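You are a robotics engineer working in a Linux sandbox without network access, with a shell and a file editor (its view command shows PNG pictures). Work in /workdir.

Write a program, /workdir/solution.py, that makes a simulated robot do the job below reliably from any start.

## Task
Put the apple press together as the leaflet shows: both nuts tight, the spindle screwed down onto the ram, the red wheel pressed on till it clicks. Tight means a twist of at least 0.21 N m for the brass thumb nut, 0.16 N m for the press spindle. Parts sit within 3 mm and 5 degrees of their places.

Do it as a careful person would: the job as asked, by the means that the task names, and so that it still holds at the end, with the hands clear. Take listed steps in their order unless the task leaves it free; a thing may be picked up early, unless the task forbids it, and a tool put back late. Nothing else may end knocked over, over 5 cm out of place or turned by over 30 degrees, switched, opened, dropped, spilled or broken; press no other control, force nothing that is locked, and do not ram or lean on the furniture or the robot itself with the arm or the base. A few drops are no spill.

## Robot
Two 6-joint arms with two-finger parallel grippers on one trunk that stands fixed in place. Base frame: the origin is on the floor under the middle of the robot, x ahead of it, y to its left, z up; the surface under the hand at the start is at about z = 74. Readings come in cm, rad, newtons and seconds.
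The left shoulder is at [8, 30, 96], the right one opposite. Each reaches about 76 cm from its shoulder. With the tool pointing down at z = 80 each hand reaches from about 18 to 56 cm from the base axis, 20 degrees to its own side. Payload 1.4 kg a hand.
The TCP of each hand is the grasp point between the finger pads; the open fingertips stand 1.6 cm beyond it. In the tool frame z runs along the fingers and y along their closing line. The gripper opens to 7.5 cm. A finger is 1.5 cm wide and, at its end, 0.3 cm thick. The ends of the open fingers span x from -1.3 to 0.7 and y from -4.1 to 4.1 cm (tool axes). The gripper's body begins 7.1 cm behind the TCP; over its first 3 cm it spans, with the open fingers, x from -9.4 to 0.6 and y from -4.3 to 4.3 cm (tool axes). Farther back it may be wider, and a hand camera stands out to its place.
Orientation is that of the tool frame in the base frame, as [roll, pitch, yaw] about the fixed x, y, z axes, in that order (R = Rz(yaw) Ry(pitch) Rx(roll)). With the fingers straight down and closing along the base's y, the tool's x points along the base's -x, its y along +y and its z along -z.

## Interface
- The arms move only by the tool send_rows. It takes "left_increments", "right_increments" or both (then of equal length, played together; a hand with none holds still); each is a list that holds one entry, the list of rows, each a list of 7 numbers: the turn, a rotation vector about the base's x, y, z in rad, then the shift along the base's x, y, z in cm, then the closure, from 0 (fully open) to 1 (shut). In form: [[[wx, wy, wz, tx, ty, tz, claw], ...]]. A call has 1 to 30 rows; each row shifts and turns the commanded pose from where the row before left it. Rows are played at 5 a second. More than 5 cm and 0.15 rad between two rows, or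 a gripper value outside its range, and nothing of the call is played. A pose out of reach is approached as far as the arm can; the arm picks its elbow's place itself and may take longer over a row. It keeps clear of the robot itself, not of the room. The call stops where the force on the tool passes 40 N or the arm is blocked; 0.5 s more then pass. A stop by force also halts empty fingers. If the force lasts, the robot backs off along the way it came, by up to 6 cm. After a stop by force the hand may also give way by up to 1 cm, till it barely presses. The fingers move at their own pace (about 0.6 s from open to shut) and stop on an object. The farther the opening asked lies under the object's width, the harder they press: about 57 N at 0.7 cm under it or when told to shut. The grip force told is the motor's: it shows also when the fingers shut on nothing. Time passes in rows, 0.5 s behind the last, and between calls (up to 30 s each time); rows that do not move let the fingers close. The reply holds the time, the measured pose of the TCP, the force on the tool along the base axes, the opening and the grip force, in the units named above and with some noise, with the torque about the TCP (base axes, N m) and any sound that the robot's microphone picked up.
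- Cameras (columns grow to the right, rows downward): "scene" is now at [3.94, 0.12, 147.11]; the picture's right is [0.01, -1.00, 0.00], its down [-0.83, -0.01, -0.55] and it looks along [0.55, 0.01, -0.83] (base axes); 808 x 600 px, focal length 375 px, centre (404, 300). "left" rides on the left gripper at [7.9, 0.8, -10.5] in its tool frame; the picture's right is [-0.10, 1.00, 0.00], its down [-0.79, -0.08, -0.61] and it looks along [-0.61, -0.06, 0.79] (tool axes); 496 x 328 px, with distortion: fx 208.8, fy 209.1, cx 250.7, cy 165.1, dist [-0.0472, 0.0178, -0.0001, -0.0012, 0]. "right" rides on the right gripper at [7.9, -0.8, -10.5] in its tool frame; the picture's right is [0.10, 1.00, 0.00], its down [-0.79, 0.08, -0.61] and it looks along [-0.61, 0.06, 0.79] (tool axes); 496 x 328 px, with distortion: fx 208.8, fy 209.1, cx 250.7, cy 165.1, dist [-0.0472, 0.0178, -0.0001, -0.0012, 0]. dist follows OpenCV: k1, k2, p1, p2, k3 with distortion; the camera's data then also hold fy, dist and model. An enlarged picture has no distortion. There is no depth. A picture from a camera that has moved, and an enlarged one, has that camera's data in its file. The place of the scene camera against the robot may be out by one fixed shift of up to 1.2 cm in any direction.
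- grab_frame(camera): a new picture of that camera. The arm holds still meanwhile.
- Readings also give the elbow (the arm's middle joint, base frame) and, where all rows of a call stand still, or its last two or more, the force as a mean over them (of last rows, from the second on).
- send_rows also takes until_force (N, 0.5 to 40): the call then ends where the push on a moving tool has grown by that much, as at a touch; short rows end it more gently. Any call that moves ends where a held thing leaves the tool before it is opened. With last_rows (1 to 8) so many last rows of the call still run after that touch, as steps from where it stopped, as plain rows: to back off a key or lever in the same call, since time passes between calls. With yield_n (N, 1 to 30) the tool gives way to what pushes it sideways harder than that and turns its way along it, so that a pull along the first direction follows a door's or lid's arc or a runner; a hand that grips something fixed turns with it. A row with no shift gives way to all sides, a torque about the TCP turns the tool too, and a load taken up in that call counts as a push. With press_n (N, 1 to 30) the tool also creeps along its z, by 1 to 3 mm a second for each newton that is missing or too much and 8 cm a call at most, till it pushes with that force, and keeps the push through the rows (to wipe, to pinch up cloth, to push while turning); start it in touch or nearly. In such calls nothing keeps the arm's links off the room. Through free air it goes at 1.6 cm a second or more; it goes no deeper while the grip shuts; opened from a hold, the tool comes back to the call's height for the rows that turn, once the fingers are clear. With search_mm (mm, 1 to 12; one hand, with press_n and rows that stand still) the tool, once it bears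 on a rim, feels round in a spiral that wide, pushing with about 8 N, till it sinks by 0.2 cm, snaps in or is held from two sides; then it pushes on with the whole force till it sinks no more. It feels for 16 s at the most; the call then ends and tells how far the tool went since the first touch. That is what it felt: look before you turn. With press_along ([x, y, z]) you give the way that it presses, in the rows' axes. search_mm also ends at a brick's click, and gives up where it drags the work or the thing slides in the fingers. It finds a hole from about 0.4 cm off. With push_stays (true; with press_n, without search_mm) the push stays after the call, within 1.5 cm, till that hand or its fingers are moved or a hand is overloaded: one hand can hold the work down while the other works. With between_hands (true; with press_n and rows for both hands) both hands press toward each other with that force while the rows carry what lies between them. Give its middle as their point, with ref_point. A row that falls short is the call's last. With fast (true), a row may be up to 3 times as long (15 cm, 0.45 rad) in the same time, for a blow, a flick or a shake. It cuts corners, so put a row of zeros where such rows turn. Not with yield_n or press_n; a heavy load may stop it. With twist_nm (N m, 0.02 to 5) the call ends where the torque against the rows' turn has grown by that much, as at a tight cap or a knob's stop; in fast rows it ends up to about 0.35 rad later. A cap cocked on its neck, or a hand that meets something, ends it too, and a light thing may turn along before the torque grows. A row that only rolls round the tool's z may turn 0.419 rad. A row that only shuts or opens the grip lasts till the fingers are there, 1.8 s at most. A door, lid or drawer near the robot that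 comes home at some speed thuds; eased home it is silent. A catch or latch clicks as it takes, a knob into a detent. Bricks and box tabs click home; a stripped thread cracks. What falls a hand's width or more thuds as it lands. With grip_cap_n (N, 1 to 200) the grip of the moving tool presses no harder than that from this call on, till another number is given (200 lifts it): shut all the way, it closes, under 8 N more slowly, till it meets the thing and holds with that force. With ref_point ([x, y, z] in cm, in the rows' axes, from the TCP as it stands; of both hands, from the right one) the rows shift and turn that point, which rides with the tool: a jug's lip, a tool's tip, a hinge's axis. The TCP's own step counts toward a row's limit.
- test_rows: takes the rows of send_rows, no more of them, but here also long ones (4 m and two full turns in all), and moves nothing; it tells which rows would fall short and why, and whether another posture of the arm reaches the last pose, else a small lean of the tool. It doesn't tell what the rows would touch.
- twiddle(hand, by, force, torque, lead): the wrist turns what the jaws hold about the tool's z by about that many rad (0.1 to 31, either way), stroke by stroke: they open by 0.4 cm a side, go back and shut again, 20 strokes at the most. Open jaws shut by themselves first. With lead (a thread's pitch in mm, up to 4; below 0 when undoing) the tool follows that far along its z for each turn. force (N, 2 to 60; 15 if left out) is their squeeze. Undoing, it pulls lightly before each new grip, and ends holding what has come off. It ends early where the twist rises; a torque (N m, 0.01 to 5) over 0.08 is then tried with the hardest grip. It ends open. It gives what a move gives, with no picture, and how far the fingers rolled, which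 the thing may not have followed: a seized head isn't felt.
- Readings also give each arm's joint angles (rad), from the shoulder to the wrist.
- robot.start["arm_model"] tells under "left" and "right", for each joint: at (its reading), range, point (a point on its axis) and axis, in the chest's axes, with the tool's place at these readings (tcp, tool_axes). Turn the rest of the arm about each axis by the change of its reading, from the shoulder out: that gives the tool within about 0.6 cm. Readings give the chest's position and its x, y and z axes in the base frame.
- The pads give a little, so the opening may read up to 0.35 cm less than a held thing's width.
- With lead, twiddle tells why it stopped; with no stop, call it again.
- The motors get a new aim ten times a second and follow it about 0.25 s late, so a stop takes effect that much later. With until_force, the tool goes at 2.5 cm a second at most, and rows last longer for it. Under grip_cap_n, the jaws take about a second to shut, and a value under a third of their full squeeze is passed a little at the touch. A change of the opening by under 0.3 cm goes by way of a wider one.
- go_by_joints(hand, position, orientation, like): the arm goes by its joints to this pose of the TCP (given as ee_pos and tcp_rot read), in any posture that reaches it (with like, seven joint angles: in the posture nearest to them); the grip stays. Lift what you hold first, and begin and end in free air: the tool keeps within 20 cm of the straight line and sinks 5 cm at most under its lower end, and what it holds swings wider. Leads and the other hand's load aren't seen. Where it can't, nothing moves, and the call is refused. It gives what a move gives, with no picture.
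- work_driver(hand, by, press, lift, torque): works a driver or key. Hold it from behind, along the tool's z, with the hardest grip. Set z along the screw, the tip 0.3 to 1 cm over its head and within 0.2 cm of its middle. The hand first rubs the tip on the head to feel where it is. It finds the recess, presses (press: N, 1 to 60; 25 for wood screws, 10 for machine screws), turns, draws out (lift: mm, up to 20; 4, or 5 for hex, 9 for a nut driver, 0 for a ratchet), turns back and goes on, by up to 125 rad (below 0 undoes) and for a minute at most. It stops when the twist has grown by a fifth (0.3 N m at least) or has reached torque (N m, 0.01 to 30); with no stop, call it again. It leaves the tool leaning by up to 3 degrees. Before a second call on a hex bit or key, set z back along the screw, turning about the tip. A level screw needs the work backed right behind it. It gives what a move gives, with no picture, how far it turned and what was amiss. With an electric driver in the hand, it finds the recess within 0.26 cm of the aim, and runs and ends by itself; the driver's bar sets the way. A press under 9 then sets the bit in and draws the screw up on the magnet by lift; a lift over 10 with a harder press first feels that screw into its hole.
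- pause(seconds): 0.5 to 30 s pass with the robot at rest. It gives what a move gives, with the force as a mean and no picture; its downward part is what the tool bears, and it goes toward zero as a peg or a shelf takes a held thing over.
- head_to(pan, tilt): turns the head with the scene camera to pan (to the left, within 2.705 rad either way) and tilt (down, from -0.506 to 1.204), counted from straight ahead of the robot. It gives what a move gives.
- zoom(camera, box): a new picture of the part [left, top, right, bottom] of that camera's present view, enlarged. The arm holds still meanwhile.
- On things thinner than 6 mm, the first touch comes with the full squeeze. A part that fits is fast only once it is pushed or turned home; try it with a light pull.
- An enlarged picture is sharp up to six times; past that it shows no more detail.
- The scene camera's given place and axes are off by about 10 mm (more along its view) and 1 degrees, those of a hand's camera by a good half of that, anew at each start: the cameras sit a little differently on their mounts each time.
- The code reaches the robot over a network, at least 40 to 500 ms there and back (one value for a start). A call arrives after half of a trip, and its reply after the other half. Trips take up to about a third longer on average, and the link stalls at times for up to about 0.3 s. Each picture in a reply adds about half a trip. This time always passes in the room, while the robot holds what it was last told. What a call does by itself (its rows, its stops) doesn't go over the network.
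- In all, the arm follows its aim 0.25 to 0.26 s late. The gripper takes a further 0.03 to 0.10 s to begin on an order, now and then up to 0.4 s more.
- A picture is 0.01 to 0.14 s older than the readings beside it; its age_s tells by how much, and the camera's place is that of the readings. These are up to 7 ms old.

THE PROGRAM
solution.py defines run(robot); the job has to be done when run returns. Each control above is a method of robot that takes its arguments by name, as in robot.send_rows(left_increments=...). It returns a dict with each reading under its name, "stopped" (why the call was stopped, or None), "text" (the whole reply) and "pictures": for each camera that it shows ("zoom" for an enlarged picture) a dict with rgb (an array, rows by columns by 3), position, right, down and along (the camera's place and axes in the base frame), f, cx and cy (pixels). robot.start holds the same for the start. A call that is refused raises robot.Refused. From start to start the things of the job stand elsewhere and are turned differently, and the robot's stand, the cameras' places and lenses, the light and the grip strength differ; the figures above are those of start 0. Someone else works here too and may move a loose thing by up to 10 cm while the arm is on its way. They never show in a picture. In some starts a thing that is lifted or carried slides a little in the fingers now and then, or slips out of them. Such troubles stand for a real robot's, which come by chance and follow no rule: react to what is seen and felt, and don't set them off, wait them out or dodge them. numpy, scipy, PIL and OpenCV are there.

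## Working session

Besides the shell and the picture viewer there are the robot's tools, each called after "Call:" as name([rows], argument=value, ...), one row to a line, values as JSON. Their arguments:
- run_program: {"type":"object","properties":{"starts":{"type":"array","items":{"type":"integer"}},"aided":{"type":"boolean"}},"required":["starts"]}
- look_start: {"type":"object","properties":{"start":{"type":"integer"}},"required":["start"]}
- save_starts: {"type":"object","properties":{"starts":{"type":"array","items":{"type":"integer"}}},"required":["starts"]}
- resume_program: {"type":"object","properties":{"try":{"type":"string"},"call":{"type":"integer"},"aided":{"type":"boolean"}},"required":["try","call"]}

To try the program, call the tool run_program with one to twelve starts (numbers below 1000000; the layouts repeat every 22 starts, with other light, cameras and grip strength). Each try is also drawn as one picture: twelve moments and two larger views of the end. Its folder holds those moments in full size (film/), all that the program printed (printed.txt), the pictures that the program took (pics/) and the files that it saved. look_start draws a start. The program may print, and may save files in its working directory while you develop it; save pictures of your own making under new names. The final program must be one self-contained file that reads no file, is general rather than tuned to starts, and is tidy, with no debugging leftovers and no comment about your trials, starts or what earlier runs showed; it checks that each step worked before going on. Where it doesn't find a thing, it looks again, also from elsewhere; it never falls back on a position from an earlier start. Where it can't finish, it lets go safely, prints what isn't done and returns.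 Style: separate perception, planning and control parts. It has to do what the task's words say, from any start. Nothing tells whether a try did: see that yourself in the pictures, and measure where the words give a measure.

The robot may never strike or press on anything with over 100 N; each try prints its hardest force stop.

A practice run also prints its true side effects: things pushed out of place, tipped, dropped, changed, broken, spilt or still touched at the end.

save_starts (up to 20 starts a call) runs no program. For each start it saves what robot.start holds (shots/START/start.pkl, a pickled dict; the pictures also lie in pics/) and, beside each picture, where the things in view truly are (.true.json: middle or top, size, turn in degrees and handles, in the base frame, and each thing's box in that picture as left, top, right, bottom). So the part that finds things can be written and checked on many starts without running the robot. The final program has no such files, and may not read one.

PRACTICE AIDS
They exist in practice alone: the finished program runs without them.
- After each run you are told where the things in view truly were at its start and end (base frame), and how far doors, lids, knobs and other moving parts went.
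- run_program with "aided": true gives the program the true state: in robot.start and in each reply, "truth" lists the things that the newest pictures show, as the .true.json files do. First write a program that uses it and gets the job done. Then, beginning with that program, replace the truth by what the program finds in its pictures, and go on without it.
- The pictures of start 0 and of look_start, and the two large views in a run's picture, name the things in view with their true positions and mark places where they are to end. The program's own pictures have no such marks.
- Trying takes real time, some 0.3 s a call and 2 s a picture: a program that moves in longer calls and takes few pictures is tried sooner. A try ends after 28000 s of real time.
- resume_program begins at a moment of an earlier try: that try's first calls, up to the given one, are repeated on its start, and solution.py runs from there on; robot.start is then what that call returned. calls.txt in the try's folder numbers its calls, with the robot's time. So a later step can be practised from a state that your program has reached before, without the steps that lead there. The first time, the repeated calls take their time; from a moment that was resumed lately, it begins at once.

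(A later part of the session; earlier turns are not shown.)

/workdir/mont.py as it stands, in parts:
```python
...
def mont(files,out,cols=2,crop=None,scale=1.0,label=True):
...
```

```bash
cd /workdir && cat src/10_geometry.py src/20_solids.py src/30_kinematics.py src/40_edges.py
```

```text
import itertools

import cv2
import numpy as np
from scipy.linalg import block_diag
from scipy.spatial import ConvexHull
from scipy.spatial.transform import Rotation

# =============================================================================
# Geometry. Lengths are in cm, angles in rad, poses are 4 x 4 matrices.
# =============================================================================

X, Y, Z = np.eye(3)
DEG = np.pi / 180


def unit(v):
    v = np.asarray(v, float)
    return v / np.maximum(np.linalg.norm(v, axis=-1, keepdims=True), 1e-12)


def rot(vector):
    """Rotation matrix of a rotation vector."""
    return Rotation.from_rotvec(np.array(vector, float)).as_matrix()


def rotvec(matrix):
    return Rotation.from_matrix(np.array(matrix)).as_rotvec()


def pose(position=(0, 0, 0), rotation=None):
    result = np.eye(4)
    result[:3, 3] = position
    if rotation is not None:
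        result[:3, :3] = rotation
    return result


def upright(x, y, z, yaw=0.0):
    return pose((x, y, z), rot(Z * yaw))


def inv(p):
    return pose(-p[:3, :3].T @ p[:3, 3], p[:3, :3].T)


def apply(p, points):
    return np.asarray(points, float) @ p[:3, :3].T + p[:3, 3]


def shifted(p, offset):
    return pose(offset) @ p


def turned(p, vector, about):
    """The pose turned by a rotation vector about a point."""
    r = rot(vector)
    return pose(np.asarray(about) - r @ about, r) @ p


def step_between(a, b):
    """Turn and shift, in base axes, that lead from pose a to pose b."""
    return np.concatenate([rotvec(b[:3, :3] @ a[:3, :3].T), b[:3, 3] - a[:3, 3]])


def stepped(p, step):
    return pose(p[:3, 3] + step[3:], rot(step[:3]) @ p[:3, :3])


def yaw_of(p):
    return np.arctan2(p[1, 0], p[0, 0])


def tilt_of(p):
    return np.arccos(np.clip(p[2, 2], -1, 1))


def wrap(angle, period=2 * np.pi):
    return (angle + period / 2) % period - period / 2


RED, WOOD, BRASS, STEEL, BLACK, ROBOT, TABLE, ROOM = range(8)


class Solid:
    """A convex piece or a tube, in the frame of the body that it belongs to."""

    def __init__(self, material, low, high, at):
        self.material = material
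        self.at = np.eye(4) if at is None else at
        self.from_body = inv(self.at)
        self.centre = apply(self.at, (np.asarray(low) + high) / 2)
        self.reach = np.linalg.norm(np.asarray(high) - low) / 2


class Hull(Solid):
    """The convex hull of some corners."""

    def __init__(self, material, corners, at=None):
        self.corners = np.array(corners, float)
        super().__init__(material, self.corners.min(0), self.corners.max(0), at)
        planes = ConvexHull(self.corners).equations
        self.planes = planes[np.sort(np.unique(planes.round(5) + 0.0, axis=0, return_index=True)[1])]
        touches = np.abs(self.corners @ self.planes[:, :3].T + self.planes[:, 3]) < 1e-4
        self.sides = [(i, j) for i, j in itertools.combinations(range(len(self.corners)), 2)
                      if np.sum(touches[i] & touches[j]) >= 2]

    def distance(self, points):
        return (apply(self.from_body, points) @ self.planes[:, :3].T + self.planes[:, 3]).max(-1)

    def hit(self, eye, rays):
        """Distance along each ray to the surface (inf for a miss) and the normal there."""
        normals = self.planes[:, :3] @ self.at[:3, :3].T
        height = self.planes[:, :3] @ apply(self.from_body, eye) + self.planes[:, 3]
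        slope = rays @ normals.T
        t = -height / np.where(np.abs(slope) < 1e-9, 1e-9, slope)
        entering = np.where(slope <= -1e-9, t, -np.inf)
        enter, leave = entering.max(1), np.where(slope > -1e-9, t, np.inf).min(1)
        return np.where((enter < leave) & (enter > 0), enter, np.inf), normals[entering.argmax(1)]

    def edges(self, eye, spacing):
        """Points along the edges, and the edges' directions."""
        points, tangents = [], []
        for i, j in self.sides:
            side = self.corners[j] - self.corners[i]
            count = int(np.linalg.norm(side) / spacing + 0.3)
            points.append(self.corners[i] + np.outer((np.arange(count) + 0.5) / max(count, 1), side))
            tangents.append(np.tile(unit(side), (count, 1)))
        return apply(self.at, np.vstack(points)), np.vstack(tangents) @ self.at[:3, :3].T


class Tube(Solid):
    """A cylinder along z, with or without a bore."""

    def __init__(self, material, radius, bottom, top, bore=0.0, at=None):
        super().__init__(material, (-radius, -radius, bottom), (radius, radius, top), at)
        self.radius, self.bore, self.bottom, self.top = radius, bore, bottom, top
        self.reach = np.hypot(radius, (top - bottom) / 2)

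    def distance(self, points):
        p = apply(self.from_body, points)
        r = np.hypot(p[..., 0], p[..., 1])
        side = np.maximum(r - self.radius, self.bore - r) if self.bore else r - self.radius
        ends = np.maximum(p[..., 2] - self.top, self.bottom - p[..., 2])
        return np.where((side > 0) & (ends > 0), np.hypot(side, ends), np.maximum(side, ends))

    def hit(self, eye, rays):
        eye, rays = apply(self.from_body, eye), rays @ self.at[:3, :3]
        above = eye[2] > self.top
        t = ((self.top if above else self.bottom) - eye[2]) / np.where(rays[:, 2] == 0, 1e-9, rays[:, 2])
        r = np.linalg.norm(eye[:2] + t[:, None] * rays[:, :2], axis=1)
        best = np.where((t > 0) & (r < self.radius) & (r >= self.bore), t, np.inf)
        normals = np.tile(Z if above else -Z, (len(rays), 1))
        a, b = np.maximum(np.sum(rays[:, :2] ** 2, 1), 1e-12), rays[:, :2] @ eye[:2]
        for radius, sign in ((self.radius, 1), (self.bore, -1))[:2 if self.bore else 1]:
            square = b ** 2 - a * (eye[:2] @ eye[:2] - radius ** 2)
            t = (-b - sign * np.sqrt(np.maximum(square, 0))) / a
            p = eye + t[:, None] * rays
            nearer = (square > 0) & (t > 0) & (t < best) & (p[:, 2] > self.bottom) & (p[:, 2] < self.top)
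            best[nearer] = t[nearer]
            normals[nearer] = sign * p[nearer] * (1, 1, 0) / radius
        return best, normals @ self.at[:3, :3].T

    def edges(self, eye, spacing):
        eye = apply(self.from_body, eye)
        points, tangents = [], []
        for radius in (self.radius, self.bore)[:2 if self.bore else 1]:
            ring = circle(1, max(8, int(2 * np.pi * radius / spacing)))
            for height in (self.bottom, self.top):
                points.append(radius * ring + height * Z)
                tangents.append(np.cross(Z, ring))
        count = int((self.top - self.bottom) / spacing + 0.3)
        away = np.hypot(eye[0], eye[1])
        for sign in (-1, 1) if away > self.radius and count else ():
            angle = np.arctan2(eye[1], eye[0]) + sign * np.arccos(self.radius / away)
            heights = self.bottom + (np.arange(count) + 0.5) / count * (self.top - self.bottom)
            points.append(self.radius * heading(angle) + np.outer(heights, Z))
            tangents.append(np.tile(Z, (count, 1)))
        return apply(self.at, np.vstack(points)), np.vstack(tangents) @ self.at[:3, :3].T


def heading(angle):
    return np.stack([np.cos(angle), np.sin(angle), np.zeros_like(angle)], -1)


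def circle(radius, count, start=0.0):
    return radius * heading(start + np.arange(count) * 2 * np.pi / count)


def prism(material, outline, bottom, top, at=None):
    return Hull(material, [(p[0], p[1], z) for z in (bottom, top) for p in outline], at)


def box(material, xs, ys, zs, at=None):
    return Hull(material, list(itertools.product(xs, ys, zs)), at)


class Body:
    """A rigid thing: its solids, its pose in its parent's frame and the covariance of that pose."""

    def __init__(self, name, solids, local=None, parent=None, cov=None):
        self.name, self.solids, self.parent = name, solids, parent
        self.local = np.eye(4) if local is None else local
        self.cov = cov

    @property
    def pose(self):
        return self.local if self.parent is None else self.parent.pose @ self.local

    @property
    def position(self):
        return self.pose[:3, 3]

    def lineage(self):
        return [self] + (self.parent.lineage() if self.parent else [])

    def attach(self, parent):
        """Hand the body over to another parent without moving it."""
        where = self.pose
        self.parent = parent
        self.local = where if parent is None else inv(parent.pose) @ where


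def spread(turn, shift):
    """Covariance of a pose from its standard deviations in degrees and cm."""
    return np.diag(np.concatenate([np.ones(3) * np.asarray(turn) * DEG, np.ones(3) * shift]) ** 2)


# =============================================================================
# Arm kinematics
# =============================================================================

class Chain:
    """Closed-form kinematics of one arm.

    The six angles are: azimuth, shoulder, elbow, wrist pitch, wrist yaw and
    roll, each counted the same way for both arms.
    """

    SHOULDER_OUT, UPPER, FORE, FORE_BEND = 2.0, 26.4, 25.224, 0.2402
    WRIST, HAND, CRANK = 7.4, 16.63, 4.4

    def __init__(self, model, chest):
        self.origin = np.array([*model["point"][0][:2], model["point"][1][2]]) + chest
        azimuth_sign = np.sign(model["axis"][0][2])
        ranges = np.array(model["range"])[[0, 1, 3, 4, 5, 6]]
        ranges[0] = np.sort(ranges[0] * azimuth_sign)
        ranges[4] -= np.pi / 2
        self.low, self.high = ranges.T

    def frames(self, q):
        """Origins of the six joints and rotations of the links behind them."""
        q = np.asarray(q, float)

        def about(axis, angle):
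            return rot(np.multiply.outer(angle, axis))

        r1 = about(Z, q[..., 0])
        r2 = r1 @ about(Y, q[..., 1])
        r3 = r2 @ about(Y, q[..., 2])
        r4 = r3 @ about(Y, q[..., 3])
        r5 = r4 @ about(-X, q[..., 4])
        r6 = r5 @ about(Z, q[..., 5])
        shoulder = self.origin + self.SHOULDER_OUT * r1[..., 0]
        elbow = shoulder + self.UPPER * r2[..., 2]
        wrist = elbow + r3 @ (self.FORE * np.array([-np.sin(self.FORE_BEND), 0, np.cos(self.FORE_BEND)]))
        flange = wrist + self.WRIST * r4[..., 2]
        origin = np.broadcast_to(self.origin, shoulder.shape)
        return (origin, shoulder, elbow, wrist, flange, flange), (r1, r2, r3, r4, r5, r6)

    def forward(self, q):
        points, rotations = self.frames(q)
        tool = np.zeros(np.shape(q)[:-1] + (4, 4))
        tool[..., :3, :3] = rotations[5]
        tool[..., :3, 3] = points[5] + rotations[5] @ np.array([self.CRANK, 0, self.HAND])
        tool[..., 3, 3] = 1
        return tool

    def inverse(self, tool):
        """Angles for tool poses, and how far they keep from their limits (below 0: out of reach)."""
        x, z = tool[..., :3, 0], tool[..., :3, 2]
        flange = tool[..., :3, 3] - self.CRANK * x - self.HAND * z - self.origin
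        azimuth = np.arctan2(flange[..., 1], flange[..., 0])
        c, s = np.cos(azimuth), np.sin(azimuth)
        yaw = np.arcsin(np.clip(-s * z[..., 0] + c * z[..., 1], -1, 1))
        pitch = np.arctan2(c * z[..., 0] + s * z[..., 1], z[..., 2]) % (2 * np.pi)
        out = np.hypot(flange[..., 0], flange[..., 1]) - self.SHOULDER_OUT - self.WRIST * np.sin(pitch)
        up = flange[..., 2] - self.WRIST * np.cos(pitch)
        cosine = (out ** 2 + up ** 2 - self.UPPER ** 2 - self.FORE ** 2) / (2 * self.UPPER * self.FORE)
        bend = np.arccos(np.clip(cosine, -1, 1))
        shoulder = np.arctan2(out, up) - np.arctan2(self.FORE * np.sin(bend), self.UPPER + self.FORE * np.cos(bend))
        elbow = bend + self.FORE_BEND
        x0 = np.stack([c * np.cos(pitch), s * np.cos(pitch), -np.sin(pitch)], -1)
        roll = np.arctan2(np.sum(np.cross(x0, x) * z, -1), np.sum(x0 * x, -1))
        q = np.stack([azimuth, shoulder, elbow, pitch - shoulder - elbow, yaw, roll], -1)
        margin = np.minimum(q - self.low, self.high - q).min(-1)
        stretch = np.where(cosine < 1, bend - 0.12, 0.88 - cosine)
        return q, np.minimum(margin, stretch)

    def jacobian(self, q):
        """Turn and shift of the tool for a unit turn of each joint."""
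        points, r = self.frames(q)
        axes = np.array([Z, r[1][:, 1], r[2][:, 1], r[3][:, 1], -r[4][:, 0], r[5][:, 2]])
        lever = self.forward(q)[:3, 3] - np.array(points)
        return np.hstack([axes, np.cross(axes, lever)]).T


# =============================================================================
# Perception: fitting the models' edges to pictures
# =============================================================================

def ramp(value, low, high):
    return np.clip((value - low) / (high - low), 0, 1)


def material_odds(rgb):
    """How well each colour suits each material (first axis), from 0 to 1."""
    r, g, b = np.moveaxis(rgb, -1, 0)
    value = np.maximum(np.maximum(r, g), b)
    coloured = ramp((r - b) / (value + 0.06), 0.26, 0.42)
    yellowish = ramp((g - b) / np.maximum(r - b, 0.02), 0.2, 0.36)
    dark = ramp(value, 0.42, 0.24) * (1 - coloured)
    wood = coloured * yellowish
    red = np.maximum(coloured * (1 - yellowish), ramp(value, 0.14, 0.08))
    return np.stack([red, wood, np.maximum(wood, 0.5 * dark), 1 - 0.85 * coloured, np.maximum(dark, ramp(value, 0.3, 0.15)),
                     dark, (1 - coloured) * ramp(value, 0.1, 0.3), np.full_like(r, 0.8)])


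class View:
    """One picture without distortion, and the camera body that it was taken from."""

    def __init__(self, picture, camera):
        self.image = np.asarray(picture["rgb"], np.float32) / 255
        self.f = float(picture["f"])
        self.centre = np.array([picture["cx"], picture["cy"]], float) - 0.5
        self.size = np.array(self.image.shape[1::-1])
        self.camera = camera

    def project(self, points):
        """Pixels and depths of points."""
        p = apply(inv(self.camera.pose), points)
        return self.centre + self.f * p[..., :2] / np.maximum(p[..., 2:], 1e-3), p[..., 2]

    def rays(self, pixels):
        flat = (np.asarray(pixels, float) - self.centre) / self.f
        return unit(np.concatenate([flat, np.ones(flat.shape[:-1] + (1,))], -1)) @ self.camera.pose[:3, :3].T

    def on_plane(self, pixels, height):
        eye, rays = self.camera.position, self.rays(pixels)
        return eye + rays * ((height - eye[2]) / np.minimum(rays[..., 2], -1e-3))[..., None]

    def shows(self, points, border=4):
        pixels, depth = self.project(points)
        return (depth > 2) & np.all((pixels > border) & (pixels < self.size - 1 - border), -1)

    def sample(self, pixels):
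        flat = pixels.reshape(len(pixels), -1, 2).astype(np.float32)
        colours = cv2.remap(self.image, flat[..., 0], flat[..., 1], cv2.INTER_LINEAR, borderMode=cv2.BORDER_REPLICATE)
        return colours.reshape(pixels.shape[:-1] + (3,))


def cast(bodies, eye, rays):
    """Distance, material, normal and body number of what each ray meets first."""
    depth, material = np.full(len(rays), np.inf), np.full(len(rays), ROOM)
    normal, owner = np.zeros((len(rays), 3)), np.full(len(rays), -1)
    for number, body in enumerate(bodies):
        if not body.solids:
            continue
        where = body.pose
        local_eye, local_rays = apply(inv(where), eye), rays @ where[:3, :3]
        offsets = np.array([s.centre for s in body.solids]) - local_eye
        limits = np.sum(offsets ** 2, 1) - np.array([s.reach for s in body.solids]) ** 2
        near = (local_rays @ offsets.T > np.sqrt(np.maximum(limits, 0))) | (limits < 0)
        for k in np.flatnonzero(near.any(0)):
            chosen = np.flatnonzero(near[:, k])
            t, normals = body.solids[k].hit(local_eye, local_rays[chosen])
            first = t < depth[chosen]
            chosen = chosen[first]
            depth[chosen], normal[chosen] = t[first], normals[first] @ where[:3, :3].T
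            material[chosen], owner[chosen] = body.solids[k].material, number
    return depth, material, normal, owner


class Edges:
    """The edge points of some bodies that a view should show, with what lies on their two sides."""

    def __init__(self, view, targets, bodies, spacing):
        eye = view.camera.position
        points, tangents, owner = [], [], []
        for number, body in enumerate(targets):
            local_eye = apply(inv(body.pose), eye)
            for solid in body.solids:
                step = max(spacing * np.linalg.norm(solid.centre - local_eye) / view.f, 0.15)
                p, t = solid.edges(local_eye, step)
                points.append(apply(body.pose, p))
                tangents.append(t @ body.pose[:3, :3].T)
                owner.append(np.full(len(p), number))
        points, tangents, owner = np.vstack(points), np.vstack(tangents), np.concatenate(owner)
        sight = unit(points - eye)
        keep = np.flatnonzero(view.shows(points) & (np.abs(np.sum(sight * tangents, 1)) < 0.98))
        length = np.linalg.norm(points[keep] - eye, axis=1)
        keep = keep[cast(bodies, eye, sight[keep])[0] > length - 0.08]
        across = unit(np.cross(sight[keep], tangents[keep]))
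        sides = [cast(bodies, eye, unit(sight[keep] + sign * 1.6 / view.f * across)) for sign in (-1, 1)]
        (depth_a, material_a, normal_a, _), (depth_b, material_b, normal_b, _) = sides
        length = np.linalg.norm(points[keep] - eye, axis=1)
        gap = np.abs(np.minimum(depth_a, 1e3) - np.minimum(depth_b, 1e3))
        real = (material_a != material_b) | (np.sum(normal_a * normal_b, 1) < 0.6) | (gap > 1.5)
        real &= np.minimum(depth_a, depth_b) > length - 1.2
        self.index = keep[real]
        self.points, self.owner = points[self.index], owner[self.index]
        self.materials = np.stack([material_a[real], material_b[real]], 1)
        self.pixels, self.depth = view.project(self.points)
        along = unit(view.project(self.points + 0.01 * tangents[self.index])[0] - self.pixels)
        self.normals = along[:, ::-1] * (1, -1)
        ahead = view.project(self.points + 0.01 * across[real])[0] - self.pixels
        self.normals *= np.sign(np.sum(ahead * self.normals, 1))[:, None]
        scale = view.f / self.depth[:, None]
        slant = np.sum(self.normals * (self.pixels - view.centre), 1, keepdims=True) / view.f
        self.gradient = (scale * np.hstack([self.normals, -slant])) @ view.camera.pose[:3, :3].T

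    def search(self, view, reach, count=4):
        """Offsets and weights of the likeliest picture edges within reach pixels across each point."""
        steps = np.arange(-reach - 3, reach + 4)
        line = self.pixels[:, None] + steps[:, None] * self.normals[:, None]
        along = 1.3 * self.normals[:, None, ::-1] * (1, -1)
        colours = (view.sample(line - along) + view.sample(line) + view.sample(line + along)) / 3
        change = np.linalg.norm(colours[:, 2:] - colours[:, :-2], axis=-1)
        before, middle, after = change[:, 1:-3], change[:, 2:-2], change[:, 3:-1]
        odds = material_odds(colours)
        rows = np.arange(len(line))
        first, second = odds[self.materials[:, 0], rows], odds[self.materials[:, 1], rows]
        suits = (0.04 + 0.96 * np.maximum(first[:, :-6], first[:, 1:-5])) \
            * (0.04 + 0.96 * np.maximum(second[:, 6:], second[:, 5:-1]))
        faint = 0.03 + 0.05 * colours[:, 3:-3].mean(-1)
        inside = np.all((line[:, 3:-3] > 1) & (line[:, 3:-3] < view.size - 2), -1)
        weight = middle ** 2 / (middle ** 2 + (2 * faint) ** 2) * suits * inside \
            * ((middle >= before) & (middle > after) & (middle > 0.6 * faint))
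        offset = steps[3:-3] + 0.5 * (before - after) / np.minimum(before - 2 * middle + after, -1e-6)
        best = np.argsort(-weight, 1)[:, :count]
        weights = np.take_along_axis(weight, best, 1)
        return np.where(weights > 0, np.take_along_axis(offset, best, 1), 0), weights


class Fit:
    """Moves the free bodies, within their covariances, till the targets' edges meet those in the views."""

    OUTLIER = 0.06
    REDUNDANCY = 6.0

    def __init__(self, views, targets, bodies, free, passes=3):
        self.views, self.targets, self.bodies, self.free = views, targets, bodies, free
        self.start = [body.local for body in free]
        self.root = block_diag(*[np.linalg.cholesky(body.cov + 1e-12 * np.eye(6)) for body in free])
        self.state = np.zeros(len(self.root))
        self.cov = np.eye(len(self.root))
        self.support = {body: 0.0 for body in targets}
        self.seen = {body: 0 for body in targets}
        self.random = np.random.default_rng(0)
        doubt = np.eye(len(self.root))
        for turn in range(passes):
            if not self._measure(doubt, 9 if turn == 0 else 6):
                break
            self.state = self._seek(doubt) if turn == 0 else self._settle(self.state, (3, 2, 1.4, 1, 1, 1))
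            self._place()
            self._judge()
            doubt = 4 * self.cov + 0.01 * np.eye(len(self.root))

    def _measure(self, doubt, spacing):
        """Linearise every edge point's offset and look for picture edges near it."""
        parts = []
        for view in self.views:
            edges = Edges(view, self.targets, self.bodies, spacing)
            if len(edges.points) < 3:
                continue
            jacobian = np.hstack([self._slopes(view, edges, body) for body in self.free]) @ self.root
            deviation = np.sqrt(np.sum(jacobian @ doubt * jacobian, 1))
            reach = int(np.clip(3 * np.percentile(deviation, 80) + 3, 5, 90))
            offsets, weights = edges.search(view, reach, 7 if reach > 12 else 3)
            noise = np.hypot(0.5, 0.025 * view.f / edges.depth)
            parts.append((jacobian, offsets + (jacobian @ self.state)[:, None], weights, noise, edges.owner))
        if parts:
            width = max(part[1].shape[1] for part in parts)
            self.jacobian, self.noise, self.owner = (np.concatenate([p[k] for p in parts]) for k in (0, 3, 4))
            self.offsets, self.weights = (
                np.vstack([np.pad(p[k], ((0, 0), (0, width - p[k].shape[1]))) for p in parts]) for k in (1, 2))
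        return bool(parts)

    def _slopes(self, view, edges, body):
        moves = np.array([body in target.lineage() for target in self.targets], float)[edges.owner]
        moves -= body in view.camera.lineage()
        axes = np.eye(3) if body.parent is None else body.parent.pose[:3, :3]
        turning = np.cross(edges.points - body.position, edges.gradient)
        return moves[:, None] * np.hstack([turning @ axes, edges.gradient @ axes])

    def _matches(self, state, width):
        errors = self.offsets - (self.jacobian @ state)[:, None]
        return errors, self.weights * np.exp(-0.5 * (errors / width[:, None]) ** 2)

    def _score(self, state):
        matches = self._matches(state, 1.5 * self.noise)[1].max(1)
        return np.sum(np.log1p(matches / self.OUTLIER)) / self.REDUNDANCY - 0.5 * state @ state

    def _settle(self, state, widths):
        for width in widths:
            sigma = self.noise * width
            errors, matches = self._matches(state, 1.5 * sigma)
            shares = matches / (self.OUTLIER + matches.sum(1, keepdims=True)) / (sigma ** 2 * self.REDUNDANCY)[:, None]
            self.information = (self.jacobian.T * shares.sum(1)) @ self.jacobian + np.eye(len(state))
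            state = state + np.linalg.solve(self.information, self.jacobian.T @ np.sum(shares * errors, 1) - state)
        return state

    def _seek(self, doubt):
        """Try many states at random, and settle the most promising ones."""
        rows = self.random.permutation(len(self.noise))[:300]
        jacobian, offsets, weights = self.jacobian[rows], self.offsets[rows], self.weights[rows]
        width = np.maximum(0.2 * np.linalg.norm(jacobian, axis=1), 1.5 * self.noise[rows])
        states = self.random.standard_normal((1200, len(self.state))) * self.random.uniform(0.4, 1.4, (1200, 1))
        for shrink in (0.25, 0.12, 0):
            errors = ((offsets - (states @ jacobian.T)[..., None]) / width[:, None]).astype(np.float32)
            scores = np.log1p((weights * np.exp(-0.5 * errors ** 2)).max(2) / 0.2).sum(1) - 0.5 * np.sum(states ** 2, 1)
            best = states[np.argsort(-scores)[:12]]
            states = np.vstack([best, np.repeat(best, 30, 0) + shrink * self.random.standard_normal((360, len(doubt)))])
            width = np.maximum(0.6 * width, 1.5 * self.noise[rows])
        coarse = max(np.median(width / self.noise[rows]), 2)
        schedule = np.concatenate([np.geomspace(coarse, 1, 8), [1, 1]])
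        settled = [self._settle(state, schedule) for state in [self.state, *best[:8]]]
        return self._settle(max(settled, key=self._score), (1,))

    def _place(self):
        for body, start, step in zip(self.free, self.start, (self.root @ self.state).reshape(-1, 6)):
            body.local = stepped(start, step)

    def _judge(self):
        self.cov = np.linalg.inv(self.information)
        found = self._matches(self.state, 2 * self.noise)[1].max(1) > 0.12
        for number, body in enumerate(self.targets):
            own = found[self.owner == number]
            self.seen[body], self.support[body] = int(own.sum()), float(own.sum() / max(len(own), 1))

    def covariance(self, body):
        k = 6 * self.free.index(body)
        return (self.root @ self.cov @ self.root.T)[k:k + 6, k:k + 6]

    def undo(self):
        for body, start in zip(self.free, self.start):
            body.local = start
```

```bash
cd /workdir && cat dev/lib0.py dev/dims.py dev/t6.py dev/t7.py solution.py mont.py
```

```text
import pickle
exec(open('/workdir/src/10_geometry.py').read()); exec(open('/workdir/src/20_solids.py').read()); exec(open('/workdir/src/30_kinematics.py').read())
def rd(r,side):
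    return pose(r[side+'_ee_pos'],Rotation.from_euler('xyz',r[side+'_tcp_rot']).as_matrix())
def tool(p,az,tilt,roll=0):
    return pose(p,rot(Z*az*DEG)@rot(Y*(np.pi-tilt*DEG))@rot(Z*roll*DEG))
class A:
    def __init__(s,robot,side,st):
        s.robot=robot;s.side=side;s.ch=Chain(st['arm_model'][side],np.array([0,0,96.]));s.cmd=rd(st,side);s.claw=0;s.r=st
    def rows(s,poses,**k):
        R=[]
        for p in poses:
            R.append([*step_between(s.cmd,p),s.claw]);s.cmd=p
        for i in range(0,len(R),30):
            s.r=s.robot.send_rows(**{s.side+'_increments':[[[float(v) for v in r] for r in R[i:i+30]]]},**k)
            if s.r['stopped']: print('STOP',s.r['stopped']); s.cmd=rd(s.r,s.side); break
        return s.r
    def goq(s,q):
        q0=s.ch.inverse(s.cmd)[0]; q=np.array(q)
        n=1
        while True:
            P=s.ch.forward(q0+np.linspace(0,1,n+1)[:,None]*(q-q0))
            st=np.array([step_between(a,b) for a,b in zip(P,P[1:])])
            if np.linalg.norm(st[:,:3],axis=1).max()<.145 and np.linalg.norm(st[:,3:],axis=1).max()<4.5: break
            n+=1
        return s.rows(list(P[1:]))
    def go(s,T):
        q,m=s.ch.inverse(T); assert m>0,(q,m)
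        return s.goq(q)
    def grip(s,c,**k):
        s.claw=c; return s.rows([s.cmd],**k)
    def pose(s): return rd(s.r,s.side)
import pickle,sys,time
for f in ('10_geometry','20_solids','30_kinematics','40_edges'): exec(open(f'/workdir/src/{f}.py').read())
sys.path.insert(0,'/workdir')
from mont import mont
np.set_printoptions(precision=3,suppress=True,linewidth=160)
def campose(p):
    R=np.array([p['right'],p['down'],p['along']]).T
    u,_,vt=np.linalg.svd(R); return pose(p['position'],u@vt)
def draw(view,targets,bodies,scale=1,spacing=4):
    im=(view.image[...,::-1]*255).astype('uint8')
    im=cv2.resize(im,None,fx=scale,fy=scale,interpolation=cv2.INTER_CUBIC)
    e=Edges(view,targets,bodies,spacing)
    if len(e.pixels)==0: return im
    o,w=e.search(view,4,2); ok=((np.abs(o)<1.5)&(w>.12)).any(1)
    for p,k in zip(e.pixels,ok):
        q=(p+.5)*scale-.5
        cv2.circle(im,(int(round(q[0]*16)),int(round(q[1]*16))),10,(0,255,0) if k else (255,0,255),-1,cv2.LINE_AA,4)
    return im
D=dict(core=5.1,top=3.0,wall_in=6.45,wall_out=7.1,wedge_r=6.35,slot=1.38,tray=8.8,tray_in=8.4,tray_top=2.6,floor=0.8,
 post_y=11.0,post_r=0.8,post_top=17.0,stud_r=0.4,stud_top=21.0,blk_x=2.0,blk_y=13.0,blk_top=3.9,foot_x=7.5,foot_y0=9.5,foot_top=0.6,spout=12.0,spout_y=1.1,spout_top=1.8)
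def press(d):
    d=type('d',(),d)
    k=np.tan(15*DEG)
    S=[prism(STEEL,circle(d.core/np.cos(15*DEG),12,15*DEG),d.top-0.05,d.top),prism(RED,circle((d.core-.01)/np.cos(15*DEG),12,15*DEG),0,d.top-0.05),
       Tube(RED,d.tray,0,d.tray_top,d.tray_in),Tube(RED,d.tray_in+.1,0,d.floor),box(RED,(-d.spout,-d.tray_in),(-d.spout_y,d.spout_y),(0.5,d.spout_top))]
    for i in range(12):
        at=upright(0,0,0,i*30*DEG)
        S.append(prism(RED,[(r,s*k*r) for r in (d.wall_in,d.wall_out) for s in(-1,1)],0,d.top,at))
        b=rot(Z*30*DEG)@(d.wedge_r,-d.slot,0)
        S.append(prism(RED,[(d.slot/k,d.slot),(d.wedge_r,d.slot),b[:2]],0,d.top,at))
    for s in (-1,1):
        at=pose((0,s*d.post_y,0))
        S+=[Tube(STEEL,d.post_r,d.blk_top,d.post_top,at=at),Tube(STEEL,d.stud_r,d.post_top,d.stud_top,at=at),
            box(RED,(-d.blk_x,d.blk_x),(s*d.tray_in,s*d.blk_y),(0,d.blk_top)),box(RED,(-d.foot_x,d.foot_x),(s*d.foot_y0,s*d.blk_y),(0,d.foot_top))]
    return S
P=pickle.load(open('/workdir/dev/photos0.pkl','rb'))
table=Body('table',[box(TABLE,(20,100),(-70,70),(70,74))])
def rawpoints(view,targets,spacing,steps=None):
    eye=view.camera.position;pts=[];st=[];k=0
    for b in targets:
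        le=apply(inv(b.pose),eye)
        for s in b.solids:
            step=max(spacing*np.linalg.norm(s.centre-le)/view.f,0.15) if steps is None else steps[k]
            k+=1;st.append(step);pts.append(apply(b.pose,s.edges(le,step)[0]))
    return np.vstack(pts),st
def dimfit(makers,D,keys,views,targets,bodies,free,reaches=(12,8,6,4,3,3),sig=0.5,verbose=True):
    """makers: {body: fn(D)}"""
    D0=dict(D);start=[b.local for b in free]
    root=block_diag(*([np.linalg.cholesky(b.cov+1e-12*np.eye(6)) for b in free]+[sig*np.eye(len(keys))]))
    state=np.zeros(len(root));nb=6*len(free)
    dummy=Fit.__new__(Fit);dummy.targets=targets
    def rebuild(d):
        for b,fn in makers.items(): b.solids=fn(d)
    for reach in reaches:
        rebuild(D);E=[Edges(v,targets,bodies,4.003) for v in views];base=[rawpoints(v,targets,4.003) for v in views]
        Jd=[np.zeros((len(e.points),len(keys))) for e in E]
        for k,key in enumerate(keys):
            d=dict(D);d[key]+=1e-6;rebuild(d)
            for v,e,b,j in zip(views,E,base,Jd):
                p=rawpoints(v,targets,4.003,b[1])[0]
                if len(p)==len(b[0]): j[:,k]=np.clip(np.sum((p-b[0])[e.index]*e.gradient,1)/1e-6,-500,500)
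        rebuild(D);J=[];O=[];W=[];N=[]
        for v,e,j in zip(views,E,Jd):
            if len(e.points)<3: continue
            jj=np.hstack([dummy._slopes(v,e,b) for b in free]+[j])@root
            o,w=e.search(v,reach,3);J.append(jj);O.append(o+(jj@state)[:,None]);W.append(w);N.append(np.hypot(.5,.02*v.f/e.depth))
        dummy.jacobian,dummy.offsets,dummy.weights,dummy.noise=np.vstack(J),np.vstack(O),np.vstack(W),np.concatenate(N)
        state=dummy._settle(state,list(np.geomspace(max(reach/2.5,1),1,10))+[1]*4)
        x=root@state
        for b,s,st in zip(free,start,x[:nb].reshape(-1,6)): b.local=stepped(s,st)
        for k,key in enumerate(keys): D[key]=D0[key]+x[nb+k]
    rebuild(D)
    sd=np.sqrt(np.diag(root@np.linalg.inv(dummy.information)@root.T))[nb:]
    if verbose: print('support %.2f'%np.mean(dummy._matches(state,2*dummy.noise)[1].max(1)>.12),', '.join('%s=%.3f(%.0f)'%(k,D[k],1000*s) for k,s in zip(keys,sd)))
def stave(d=None): return [box(WOOD,(-.5,.5),(-1.2,1.2),(0,10))]
def lugs(d,m,p): return [box(m,(s*(d[p+'r']-.05),s*d[p+'lug']),(-d[p+'w'],d[p+'w']),(d[p+'l0'],d[p+'l1'])) for s in (-1,1)]
def bhoop(d): return [Tube(BLACK,d['bh_r'],0,d['bh_h'],d['bh_in'])]+lugs(d,BLACK,'bh_')
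def fhoop(d): return [Tube(STEEL,d['fh_r'],0,d['fh_h'],d['fh_in']),Tube(STEEL,d['fh_r']-.02,d['fh_f'],d['fh_h']-.001,d['fh_lip'])]+lugs(d,STEEL,'fh_')
def ram(d): return [Tube(WOOD,d['ram_r'],0,d['ram_h']),Tube(WOOD,d['stem_r'],d['ram_h'],d['stem_h']),Tube(BRASS,d['cap_r'],d['stem_h'],d['cap_h'])]
def beam(d): return [box(WOOD,(-d['bm_x'],d['bm_x']),(-d['bm_y'],d['bm_y']),(0,d['bm_h'])),Tube(BRASS,d['bush_r'],d['bm_h'],d['bush_h'],d['bush_in'])]+[Tube(BLACK,d['hole_r'],d['bm_h'],d['bm_h']+.005,at=pose((s*d['hole_x'],0,0))) for s in(-1,1)]
def nut(d): return [Tube(BRASS,d['nut_r'],0,d['nut_h'],d['nut_in'])]
def wheel(d): return [Tube(RED,d['wh_r'],0,d['wh_h']),Tube(RED,d['hub_r'],d['wh_h'],d['hub_h'])]
def spindle(d): return [Tube(STEEL,d['sp_r'],0,d['sp_t0']),Tube(STEEL,d['sp_tr'],d['sp_t0'],d['sp_h0']),prism(STEEL,circle(d['sp_af']/np.cos(30*DEG),6),d['sp_h0'],d['sp_h1']),Tube(STEEL,d['sp_pr'],d['sp_h1'],d['sp_top'])]
def block(d): return [box(WOOD,(-d['bl_x'],d['bl_x']),(-d['bl_y'],d['bl_y']),(0,d['bl_h'])),Tube(BLACK,d['bl_r'],d['bl_h'],d['bl_h']+.005)]
def rack(d): return [box(WOOD,(-d['rk_x'],d['rk_x']),(-d['rk_y'],d['rk_y']),(0,d['rk_h']))]
D.update(bh_r=6.65,bh_in=6.4,bh_h=1.6,bh_lug=9,bh_w=.5,bh_l0=0,bh_l1=1.6,fh_r=6.65,fh_in=6.4,fh_h=1.6,fh_f=1.35,fh_lip=5.3,fh_lug=9,fh_w=.5,fh_l0=0,fh_l1=1.6,
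 ram_r=4.9,ram_h=1.4,stem_r=1.4,stem_h=9.5,cap_r=1.2,cap_h=9.8,bm_x=12.8,bm_y=1.8,bm_h=2.8,bush_r=1.5,bush_h=3.2,bush_in=.7,hole_r=.48,hole_x=10.6,
 nut_r=1.6,nut_h=1.2,nut_in=.42,wh_r=4,wh_h=.7,hub_r=1.5,hub_h=2.3,sp_r=.5,sp_t0=4,sp_tr=.62,sp_h0=7.5,sp_af=1.35,sp_h1=9.5,sp_pr=.5,sp_top=10.7,bl_x=2.2,bl_y=2.2,bl_h=4,bl_r=.65,rk_x=8,rk_y=9.3,rk_h=2.4)
exec(open('/workdir/dev/dims.py').read())
Q=pickle.load(open('/workdir/dev/photos1.pkl','rb'))
s=pickle.load(open('/workdir/shots/0/start.pkl','rb'))
def torques(ch,q):
    pts,r=ch.frames(q)
    axes=np.array([Z, r[1][:, 1], r[2][:, 1], r[3][:, 1], -r[4][:, 0], r[5][:, 2]])
    masses=[(1,1.4,(pts[1]+pts[2])/2),(2,1.0,(pts[2]+pts[3])/2),(3,.45,pts[3]+5*r[3][:,2]-3*r[3][:,0]),(4,.4,pts[4]+2*r[4][:,2]),(5,.7,pts[5]+8*r[5][:,2])]
    t=np.zeros(6)
    for j,m,p in masses:
        for i in range(j+1): t[i]+=axes[i]@np.cross(p-pts[i],-Z*9.81*m)/100
    return t
for side in ('left','right'):
    ch=Chain(s['arm_model'][side],np.array([0,0,96.]))
    C=[p for p in Q if p['tag']=='cal' and p['side']==side and p['sup']>.75 and p['seen']>250]
    def feats(p,use):
        q=ch.inverse(p['T'])[0];J=ch.jacobian(q);t=torques(ch,q);e=ch.inverse(p['cmd'])[0]-q
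        R=p['T'][:3,:3];F=[];sig=[]
        F+=list(J.T);sig+=[.05]*6
        for a in np.eye(3): F.append(np.r_[0,0,0,a]);sig.append(.3)
        for a in np.eye(3): F.append(np.r_[0,0,0,R@a]);sig.append(.5)
        for a in np.eye(3): F.append(np.r_[R@a,0,0,0]);sig.append(.01)
        if 'c' in use: F+=list((J*t).T[1:5]);sig+=[.02]*4
        if 's' in use: F+=list((J*np.tanh(t/.1)).T[1:5]);sig+=[.02]*4
        if 'e' in use: F+=list((J*np.tanh(e/.004)).T);sig+=[.01]*6
        if 'q' in use: F+=list((J*q).T);sig+=[.02]*6
        if 'h' in use: F+=list((J*np.sin(2*q)).T)+list((J*np.cos(2*q)).T);sig+=[.01]*12
        if 'b' in use:
            for a in (X,Y): F.append(np.r_[a,np.cross(a,p['T'][:3,3]-ch.origin)]);sig.append(.01)
        return np.array(F).T,np.array(sig)
    for use in ('','c','ce','cq','cs','cb','ch','ceq','ceqsbh'):
        A=[];b=[];w=np.r_[[1/.003]*3,[1/.08]*3]
        for p in C:
            F,sig=feats(p,use);A.append(F*w[:,None]);b.append(step_between(p['T'],p['Ttrue'])*w)
        A=np.array(A);b=np.array(b)
        def fit(m): 
            a=A[m].reshape(-1,A.shape[2]);return np.linalg.solve(a.T@a+np.diag(1/sig**2),a.T@b[m].ravel())
        x=fit(np.ones(len(C),bool))
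        r=np.array([(b[i]-A[i]@fit(np.arange(len(C))!=i))/w for i in range(len(C))]);rms=np.sqrt((r**2).mean(0))
        print(side,len(C),use,rms[:3]/DEG,rms[3:])
        if use in('ce','ceq'): print('   off',x[:6]/DEG,'base',x[6:9],'tool',x[9:12],x[12:15]/DEG,'\n   rest',x[15:]/DEG)
    E=np.array([ch.inverse(p['cmd'])[0]-ch.inverse(p['T'])[0] for p in C]);Tq=np.array([torques(ch,ch.inverse(p['T'])[0]) for p in C])
    print('cmd-read mean',E.mean(0)/DEG,'sd',E.std(0)/DEG,'torque',Tq.mean(0),Tq.std(0))
    print((E/DEG)[:8])
exec(open('/workdir/dev/dims.py').read())
Q=pickle.load(open('/workdir/dev/photos1.pkl','rb'))
def vw(i): return View(Q[i],Body('c',[],inv(Q[i]['T'])@campose(Q[i])))
print([(Q[i]['tag'],Q[i]['w']) for i in range(10)],vw(0).camera.local,vw(50).camera.local)
def tri(obs,s):
    A=np.zeros((3,3));b=np.zeros(3)
    for i,p in obs:
        v=vw(i);k={0:0,1:1,4:2,5:3,8:4,9:5}[i];p=(np.array(p)-(794*(k%2),518*(k//2))+.5)/1.6-.5
        d=v.rays(p);o=v.camera.position-s*Y*Q[i]['w']/2;M=np.eye(3)-np.outer(d,d);A+=M;b+=M@o
    return np.linalg.solve(A,b)
for n,s,o in [('tipL',-1,[(1,(922,170)),(5,(1080,676)),(9,(1187,1183))]),('tipR',1,[(1,(1460,128)),(5,(1297,658)),(9,(1187,1183))]),
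 ('tipLo',-1,[(1,(906,170)),(5,(1064,676)),(9,(1175,1186))]),('backL',-1,[(1,(945,233)),(5,(1094,738))]),
 ('kneeL',-1,[(1,(815,292)),(5,(1000,803)),(9,(1136,1313))]),('kneeR',1,[(1,(1575,240)),(5,(1384,780)),(9,(1246,1309))]),
 ('baseoutL',-1,[(0,(85,403)),(4,(193,917)),(8,(274,1430))]),('baseinL',-1,[(0,(181,401)),(4,(295,912)),(8,(378,1428))]),('stepL',-1,[(0,(202,362)),(4,(309,874))]),
 ('knee2R',1,[(0,(683,310)),(4,(583,845)),(8,(510,1378))]),('baseoutR',1,[(0,(738,383)),(4,(613,905)),(8,(523,1429))]),('carL',1,[(0,(413,404)),(4,(292,925)),(8,(212,1447))]),('carB',1,[(0,(412,471)),(4,(277,994)),(8,(186,1519))])]:
    print(n,tri(o,s))
ims=[Q[i]['rgb'][...,::-1] for i,p in enumerate(Q) if p['tag']=='ext']
mont([(255*(i/255)**.7).astype('uint8') for i in ims],'/workdir/v/a.png',5,scale=.48)
print([i for i,p in enumerate(Q) if p['tag']=='ext'])
exec(open('/workdir/dev/lib0.py').read())
def run(robot):
    st=robot.start
    L=A(robot,'left',st);R=A(robot,'right',st)
    out=[]
    def keep(tag,r,cam,a):
        p=dict(r['pictures'][cam]);p['tag']=tag;p['side']=a.side;p['T']=a.pose();p['cmd']=a.cmd;p['w']=a.r[a.side+'_width'];p['F']=a.r[a.side+'_ft_force'];p['M']=a.r[a.side+'_wrist_torque'];out.append(p);return p
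    sc=st['pictures']['scene']
    def px(P,p=sc):
        d=np.array(P)-p['position'];return np.array([p['cx']+p['f']*(d@p['right'])/(d@p['along']),p['cy']+p['f']*(d@p['down'])/(d@p['along'])])
    def sz(tag,P,half,a):
        c=px(P);keep(tag,robot.zoom(camera='scene',box=[float(c[0]-half*1.346),float(c[1]-half),float(c[0]+half*1.346),float(c[1]+half)]),'zoom',a)
    def hand(tag,a,b=[0,0,496,328]): keep(tag,robot.zoom(camera=a.side,box=b),'zoom',a)
    for a,sg in ((L,1),(R,-1)):
        a.go(shifted(a.cmd,Z*8)); a.goq([sg*1.3,0.0,1.3,1.2,0,0])
    rng=np.random.default_rng(1)
    for a,sg in ((L,1),(R,-1)):
        a.go(tool((32,sg*52,96),0,0)); a.go(tool((30,sg*52,84),0,-12))
        for c in (0,.3,.6,.85,1):
            a.grip(c); hand('finger',a,[40,110,456,328]); hand('tip',a,[165,115,335,227])
        a.grip(0);a.go(tool((32,sg*52,96),0,0));a.goq([sg*.1,0.0,1.3,1.2,0,0])
        n=0
        while n<30:
            q=np.array([-sg*rng.uniform(-.3,.9),rng.uniform(-.2,1.0),rng.uniform(.5,2.3),rng.uniform(-.8,1.45),rng.uniform(-1.2,1.2),rng.uniform(-1.9,1.9)])
            T=a.ch.forward(q);cam=apply(T,(7.9,0,-10.5));al=T[:3,:3]@(-.61,0,.79);dn=T[:3,:3]@(-.79,0,-.61)
            d=unit(np.array([52,0,80])-cam)
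            if d@unit(al-.3*dn)<.85 or T[0,3]>62: continue
            q0=a.ch.inverse(a.cmd)[0];Ts=a.ch.forward(q0+np.linspace(0,1,20)[:,None]*(q-q0))
            pts=np.array([apply(t,[(0,4,1.6),(0,-4,1.6),(9.5,0,-11),(-9,6,-7),(-9,-6,-7),(0,6,-7),(0,-6,-7)]) for t in Ts])
            if pts[...,2].min()<99 or pts[...,0].max()>66 or (sg*pts[...,1]).min()<-22: continue
            a.goq(q);a.rows([a.cmd]*2);hand('cal',a);n+=1
            if n%3==0: sz('ext',apply(T,(0,0,-8)),100,a)
        a.goq([sg*.1,0.0,1.3,1.2,0,0]);a.goq([sg*1.3,0.0,1.3,1.2,0,0])
    pickle.dump(out,open('photos.pkl','wb'))
import sys, cv2, numpy as np
def mont(files,out,cols=2,crop=None,scale=1.0,label=True):
    ims=[]
    for f in files:
        im=cv2.imread(f) if isinstance(f,str) else f.copy()
        if crop: im=im[crop[1]:crop[3],crop[0]:crop[2]]
        if scale!=1: im=cv2.resize(im,None,fx=scale,fy=scale,interpolation=cv2.INTER_CUBIC if scale>1 else cv2.INTER_AREA)
        im=np.ascontiguousarray(im)
        if label and isinstance(f,str): cv2.putText(im,'/'.join(f.split('/')[-3:]).replace('/pics','').replace('.png',''),(3,14),0,0.45,(0,255,255),1)
        ims.append(im)
    h=max(i.shape[0] for i in ims); w=max(i.shape[1] for i in ims)
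    rows=(len(ims)+cols-1)//cols
    M=np.zeros((h*rows,w*cols,3),np.uint8)
    for k,i in enumerate(ims):
        M[k//cols*h:k//cols*h+i.shape[0],k%cols*w:k%cols*w+i.shape[1]]=i
    cv2.imwrite(out,M)
if __name__=='__main__':
    mont(sys.argv[4:],sys.argv[1],int(sys.argv[2]),scale=float(sys.argv[3]))
```

View /workdir/start0/pics/000_scene.png

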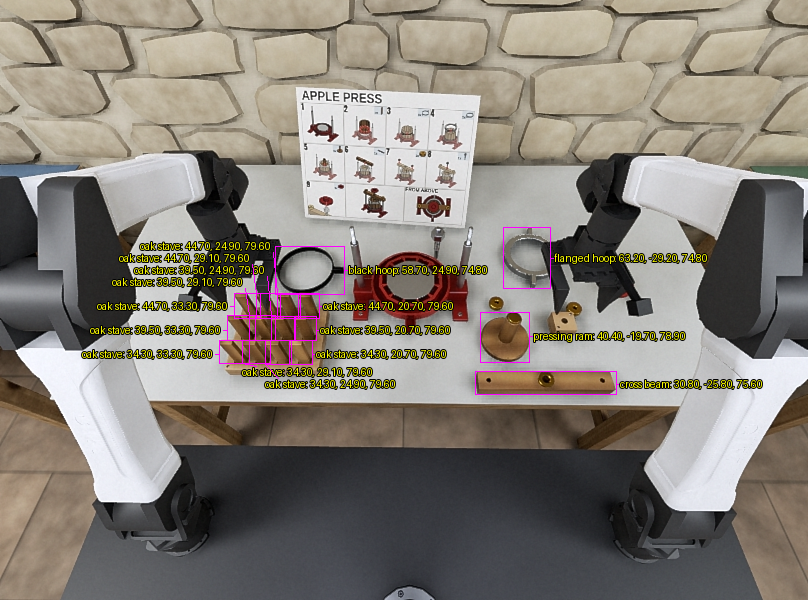

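```bash
cd /workdir && python3 -c "
exec(open('dev/dims.py').read())
for i,p in enumerate(P): print(i,p.get('tag'),p['rgb'].shape,round(p['f']),end=' | ')
"; ls v runs/002_start0/pics | head -60
```

```text
0 scene (600, 808, 3) 375 | 1 press (600, 808, 3) 2044 | 2 rack (600, 808, 3) 2249 | 3 bh (600, 808, 3) 2811 | 4 fh (600, 808, 3) 2811 | 5 ram (600, 808, 3) 2499 | 6 beam (600, 808, 3) 2044 | 7 wheel (600, 808, 3) 2811 | 8 spindle (600, 808, 3) 2811 | 9 grip0 (600, 808, 3) 1124 | 10 grip1 (600, 808, 3) 1124 | 11 grip1c (600, 808, 3) 1124 | 12 closed (328, 496, 3) 209 | 13 half (328, 496, 3) 209 | 14 grip2 (600, 808, 3) 1124 | 15 Rsees (328, 496, 3) 209 | 16 Rseesz (324, 496, 3) 405 | 17 both (600, 808, 3) 865 | 18 Lpress0 (328, 496, 3) 209 | 19 Lpress0z (324, 496, 3) 392 | 20 Lpress0z (324, 496, 3) 391 | 21 Lpress0z (324, 496, 3) 395 | 22 Lpress1 (328, 496, 3) 209 | 23 Lpress1z (324, 496, 3) 392 | 24 Lpress1z (324, 496, 3) 391 | 25 Lpress1z (324, 496, 3) 395 | 26 Lpress2 (328, 496, 3) 209 | 27 Lpress2z (324, 496, 3) 392 | 28 Lpress2z (324, 496, 3) 391 | 29 Lpress2z (324, 496, 3) 395 | 30 Lhoop (328, 496, 3) 209 | 31 Lhoopz (324, 496, 3) 395 | 32 R0 (328, 496, 3) 209 | 33 R0z (324, 496, 3) 392 | 34 R0z (324, 496, 3) 391 | 35 R0z (324, 496, 3) 395 | 36 R1 (328, 496, 3) 209 | 37 R1z (324, 496, 3) 392 | 38 R1z (324, 496, 3) 391 | 39 R1z (324, 496, 3) 395 | 40 R2 (328, 496, 3) 209 | 41 R2z (324, 496, 3) 392 | 42 R2z (324, 496, 3) 391 | 43 R2z (324, 496, 3) 395 | 44 R3 (328, 496, 3) 209 | 45 R3z (324, 496, 3) 392 | 46 R3z (324, 496, 3) 391 | 47 R3z (324, 496, 3) 395 | 48 R4 (328, 496, 3) 209 | 49 R4z (324, 496, 3) 392 | 50 R4z (324, 496, 3) 391 | 51 R4z (324, 496, 3) 395 | 52 R5 (328, 496, 3) 209 | 53 R5z (324, 496, 3) 392 | 54 R5z (324, 496, 3) 391 | 55 R5z (324, 496, 3)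 395 | 56 R6 (328, 496, 3) 209 | 57 R6z (324, 496, 3) 392 | 58 R6z (324, 496, 3) 391 | 59 R6z (324, 496, 3) 395 | runs/002_start0/pics:
000_left.json
000_left.png
000_right.json
000_right.png
000_scene.json
000_scene.png
001_zoom.json
001_zoom.png
002_zoom.json
002_zoom.png
003_zoom.json
003_zoom.png
004_zoom.json
004_zoom.png
005_zoom.json
005_zoom.png
006_zoom.json
006_zoom.png
007_zoom.json
007_zoom.png
008_zoom.json
008_zoom.png
009_zoom.json
009_zoom.png
010_zoom.json
010_zoom.png
011_zoom.json
011_zoom.png
012_zoom.json
012_zoom.png
013_zoom.json
013_zoom.png
015_zoom.json
015_zoom.png

v:
a.png
b.png
c.png
```

```bash
cd /workdir && python3 -c "
from mont import mont
import glob
mont(sorted(glob.glob('runs/002_start0/pics/*zoom.png'))[:16],'v/a.png',4,scale=.45)"
```

```text
(no output)
```

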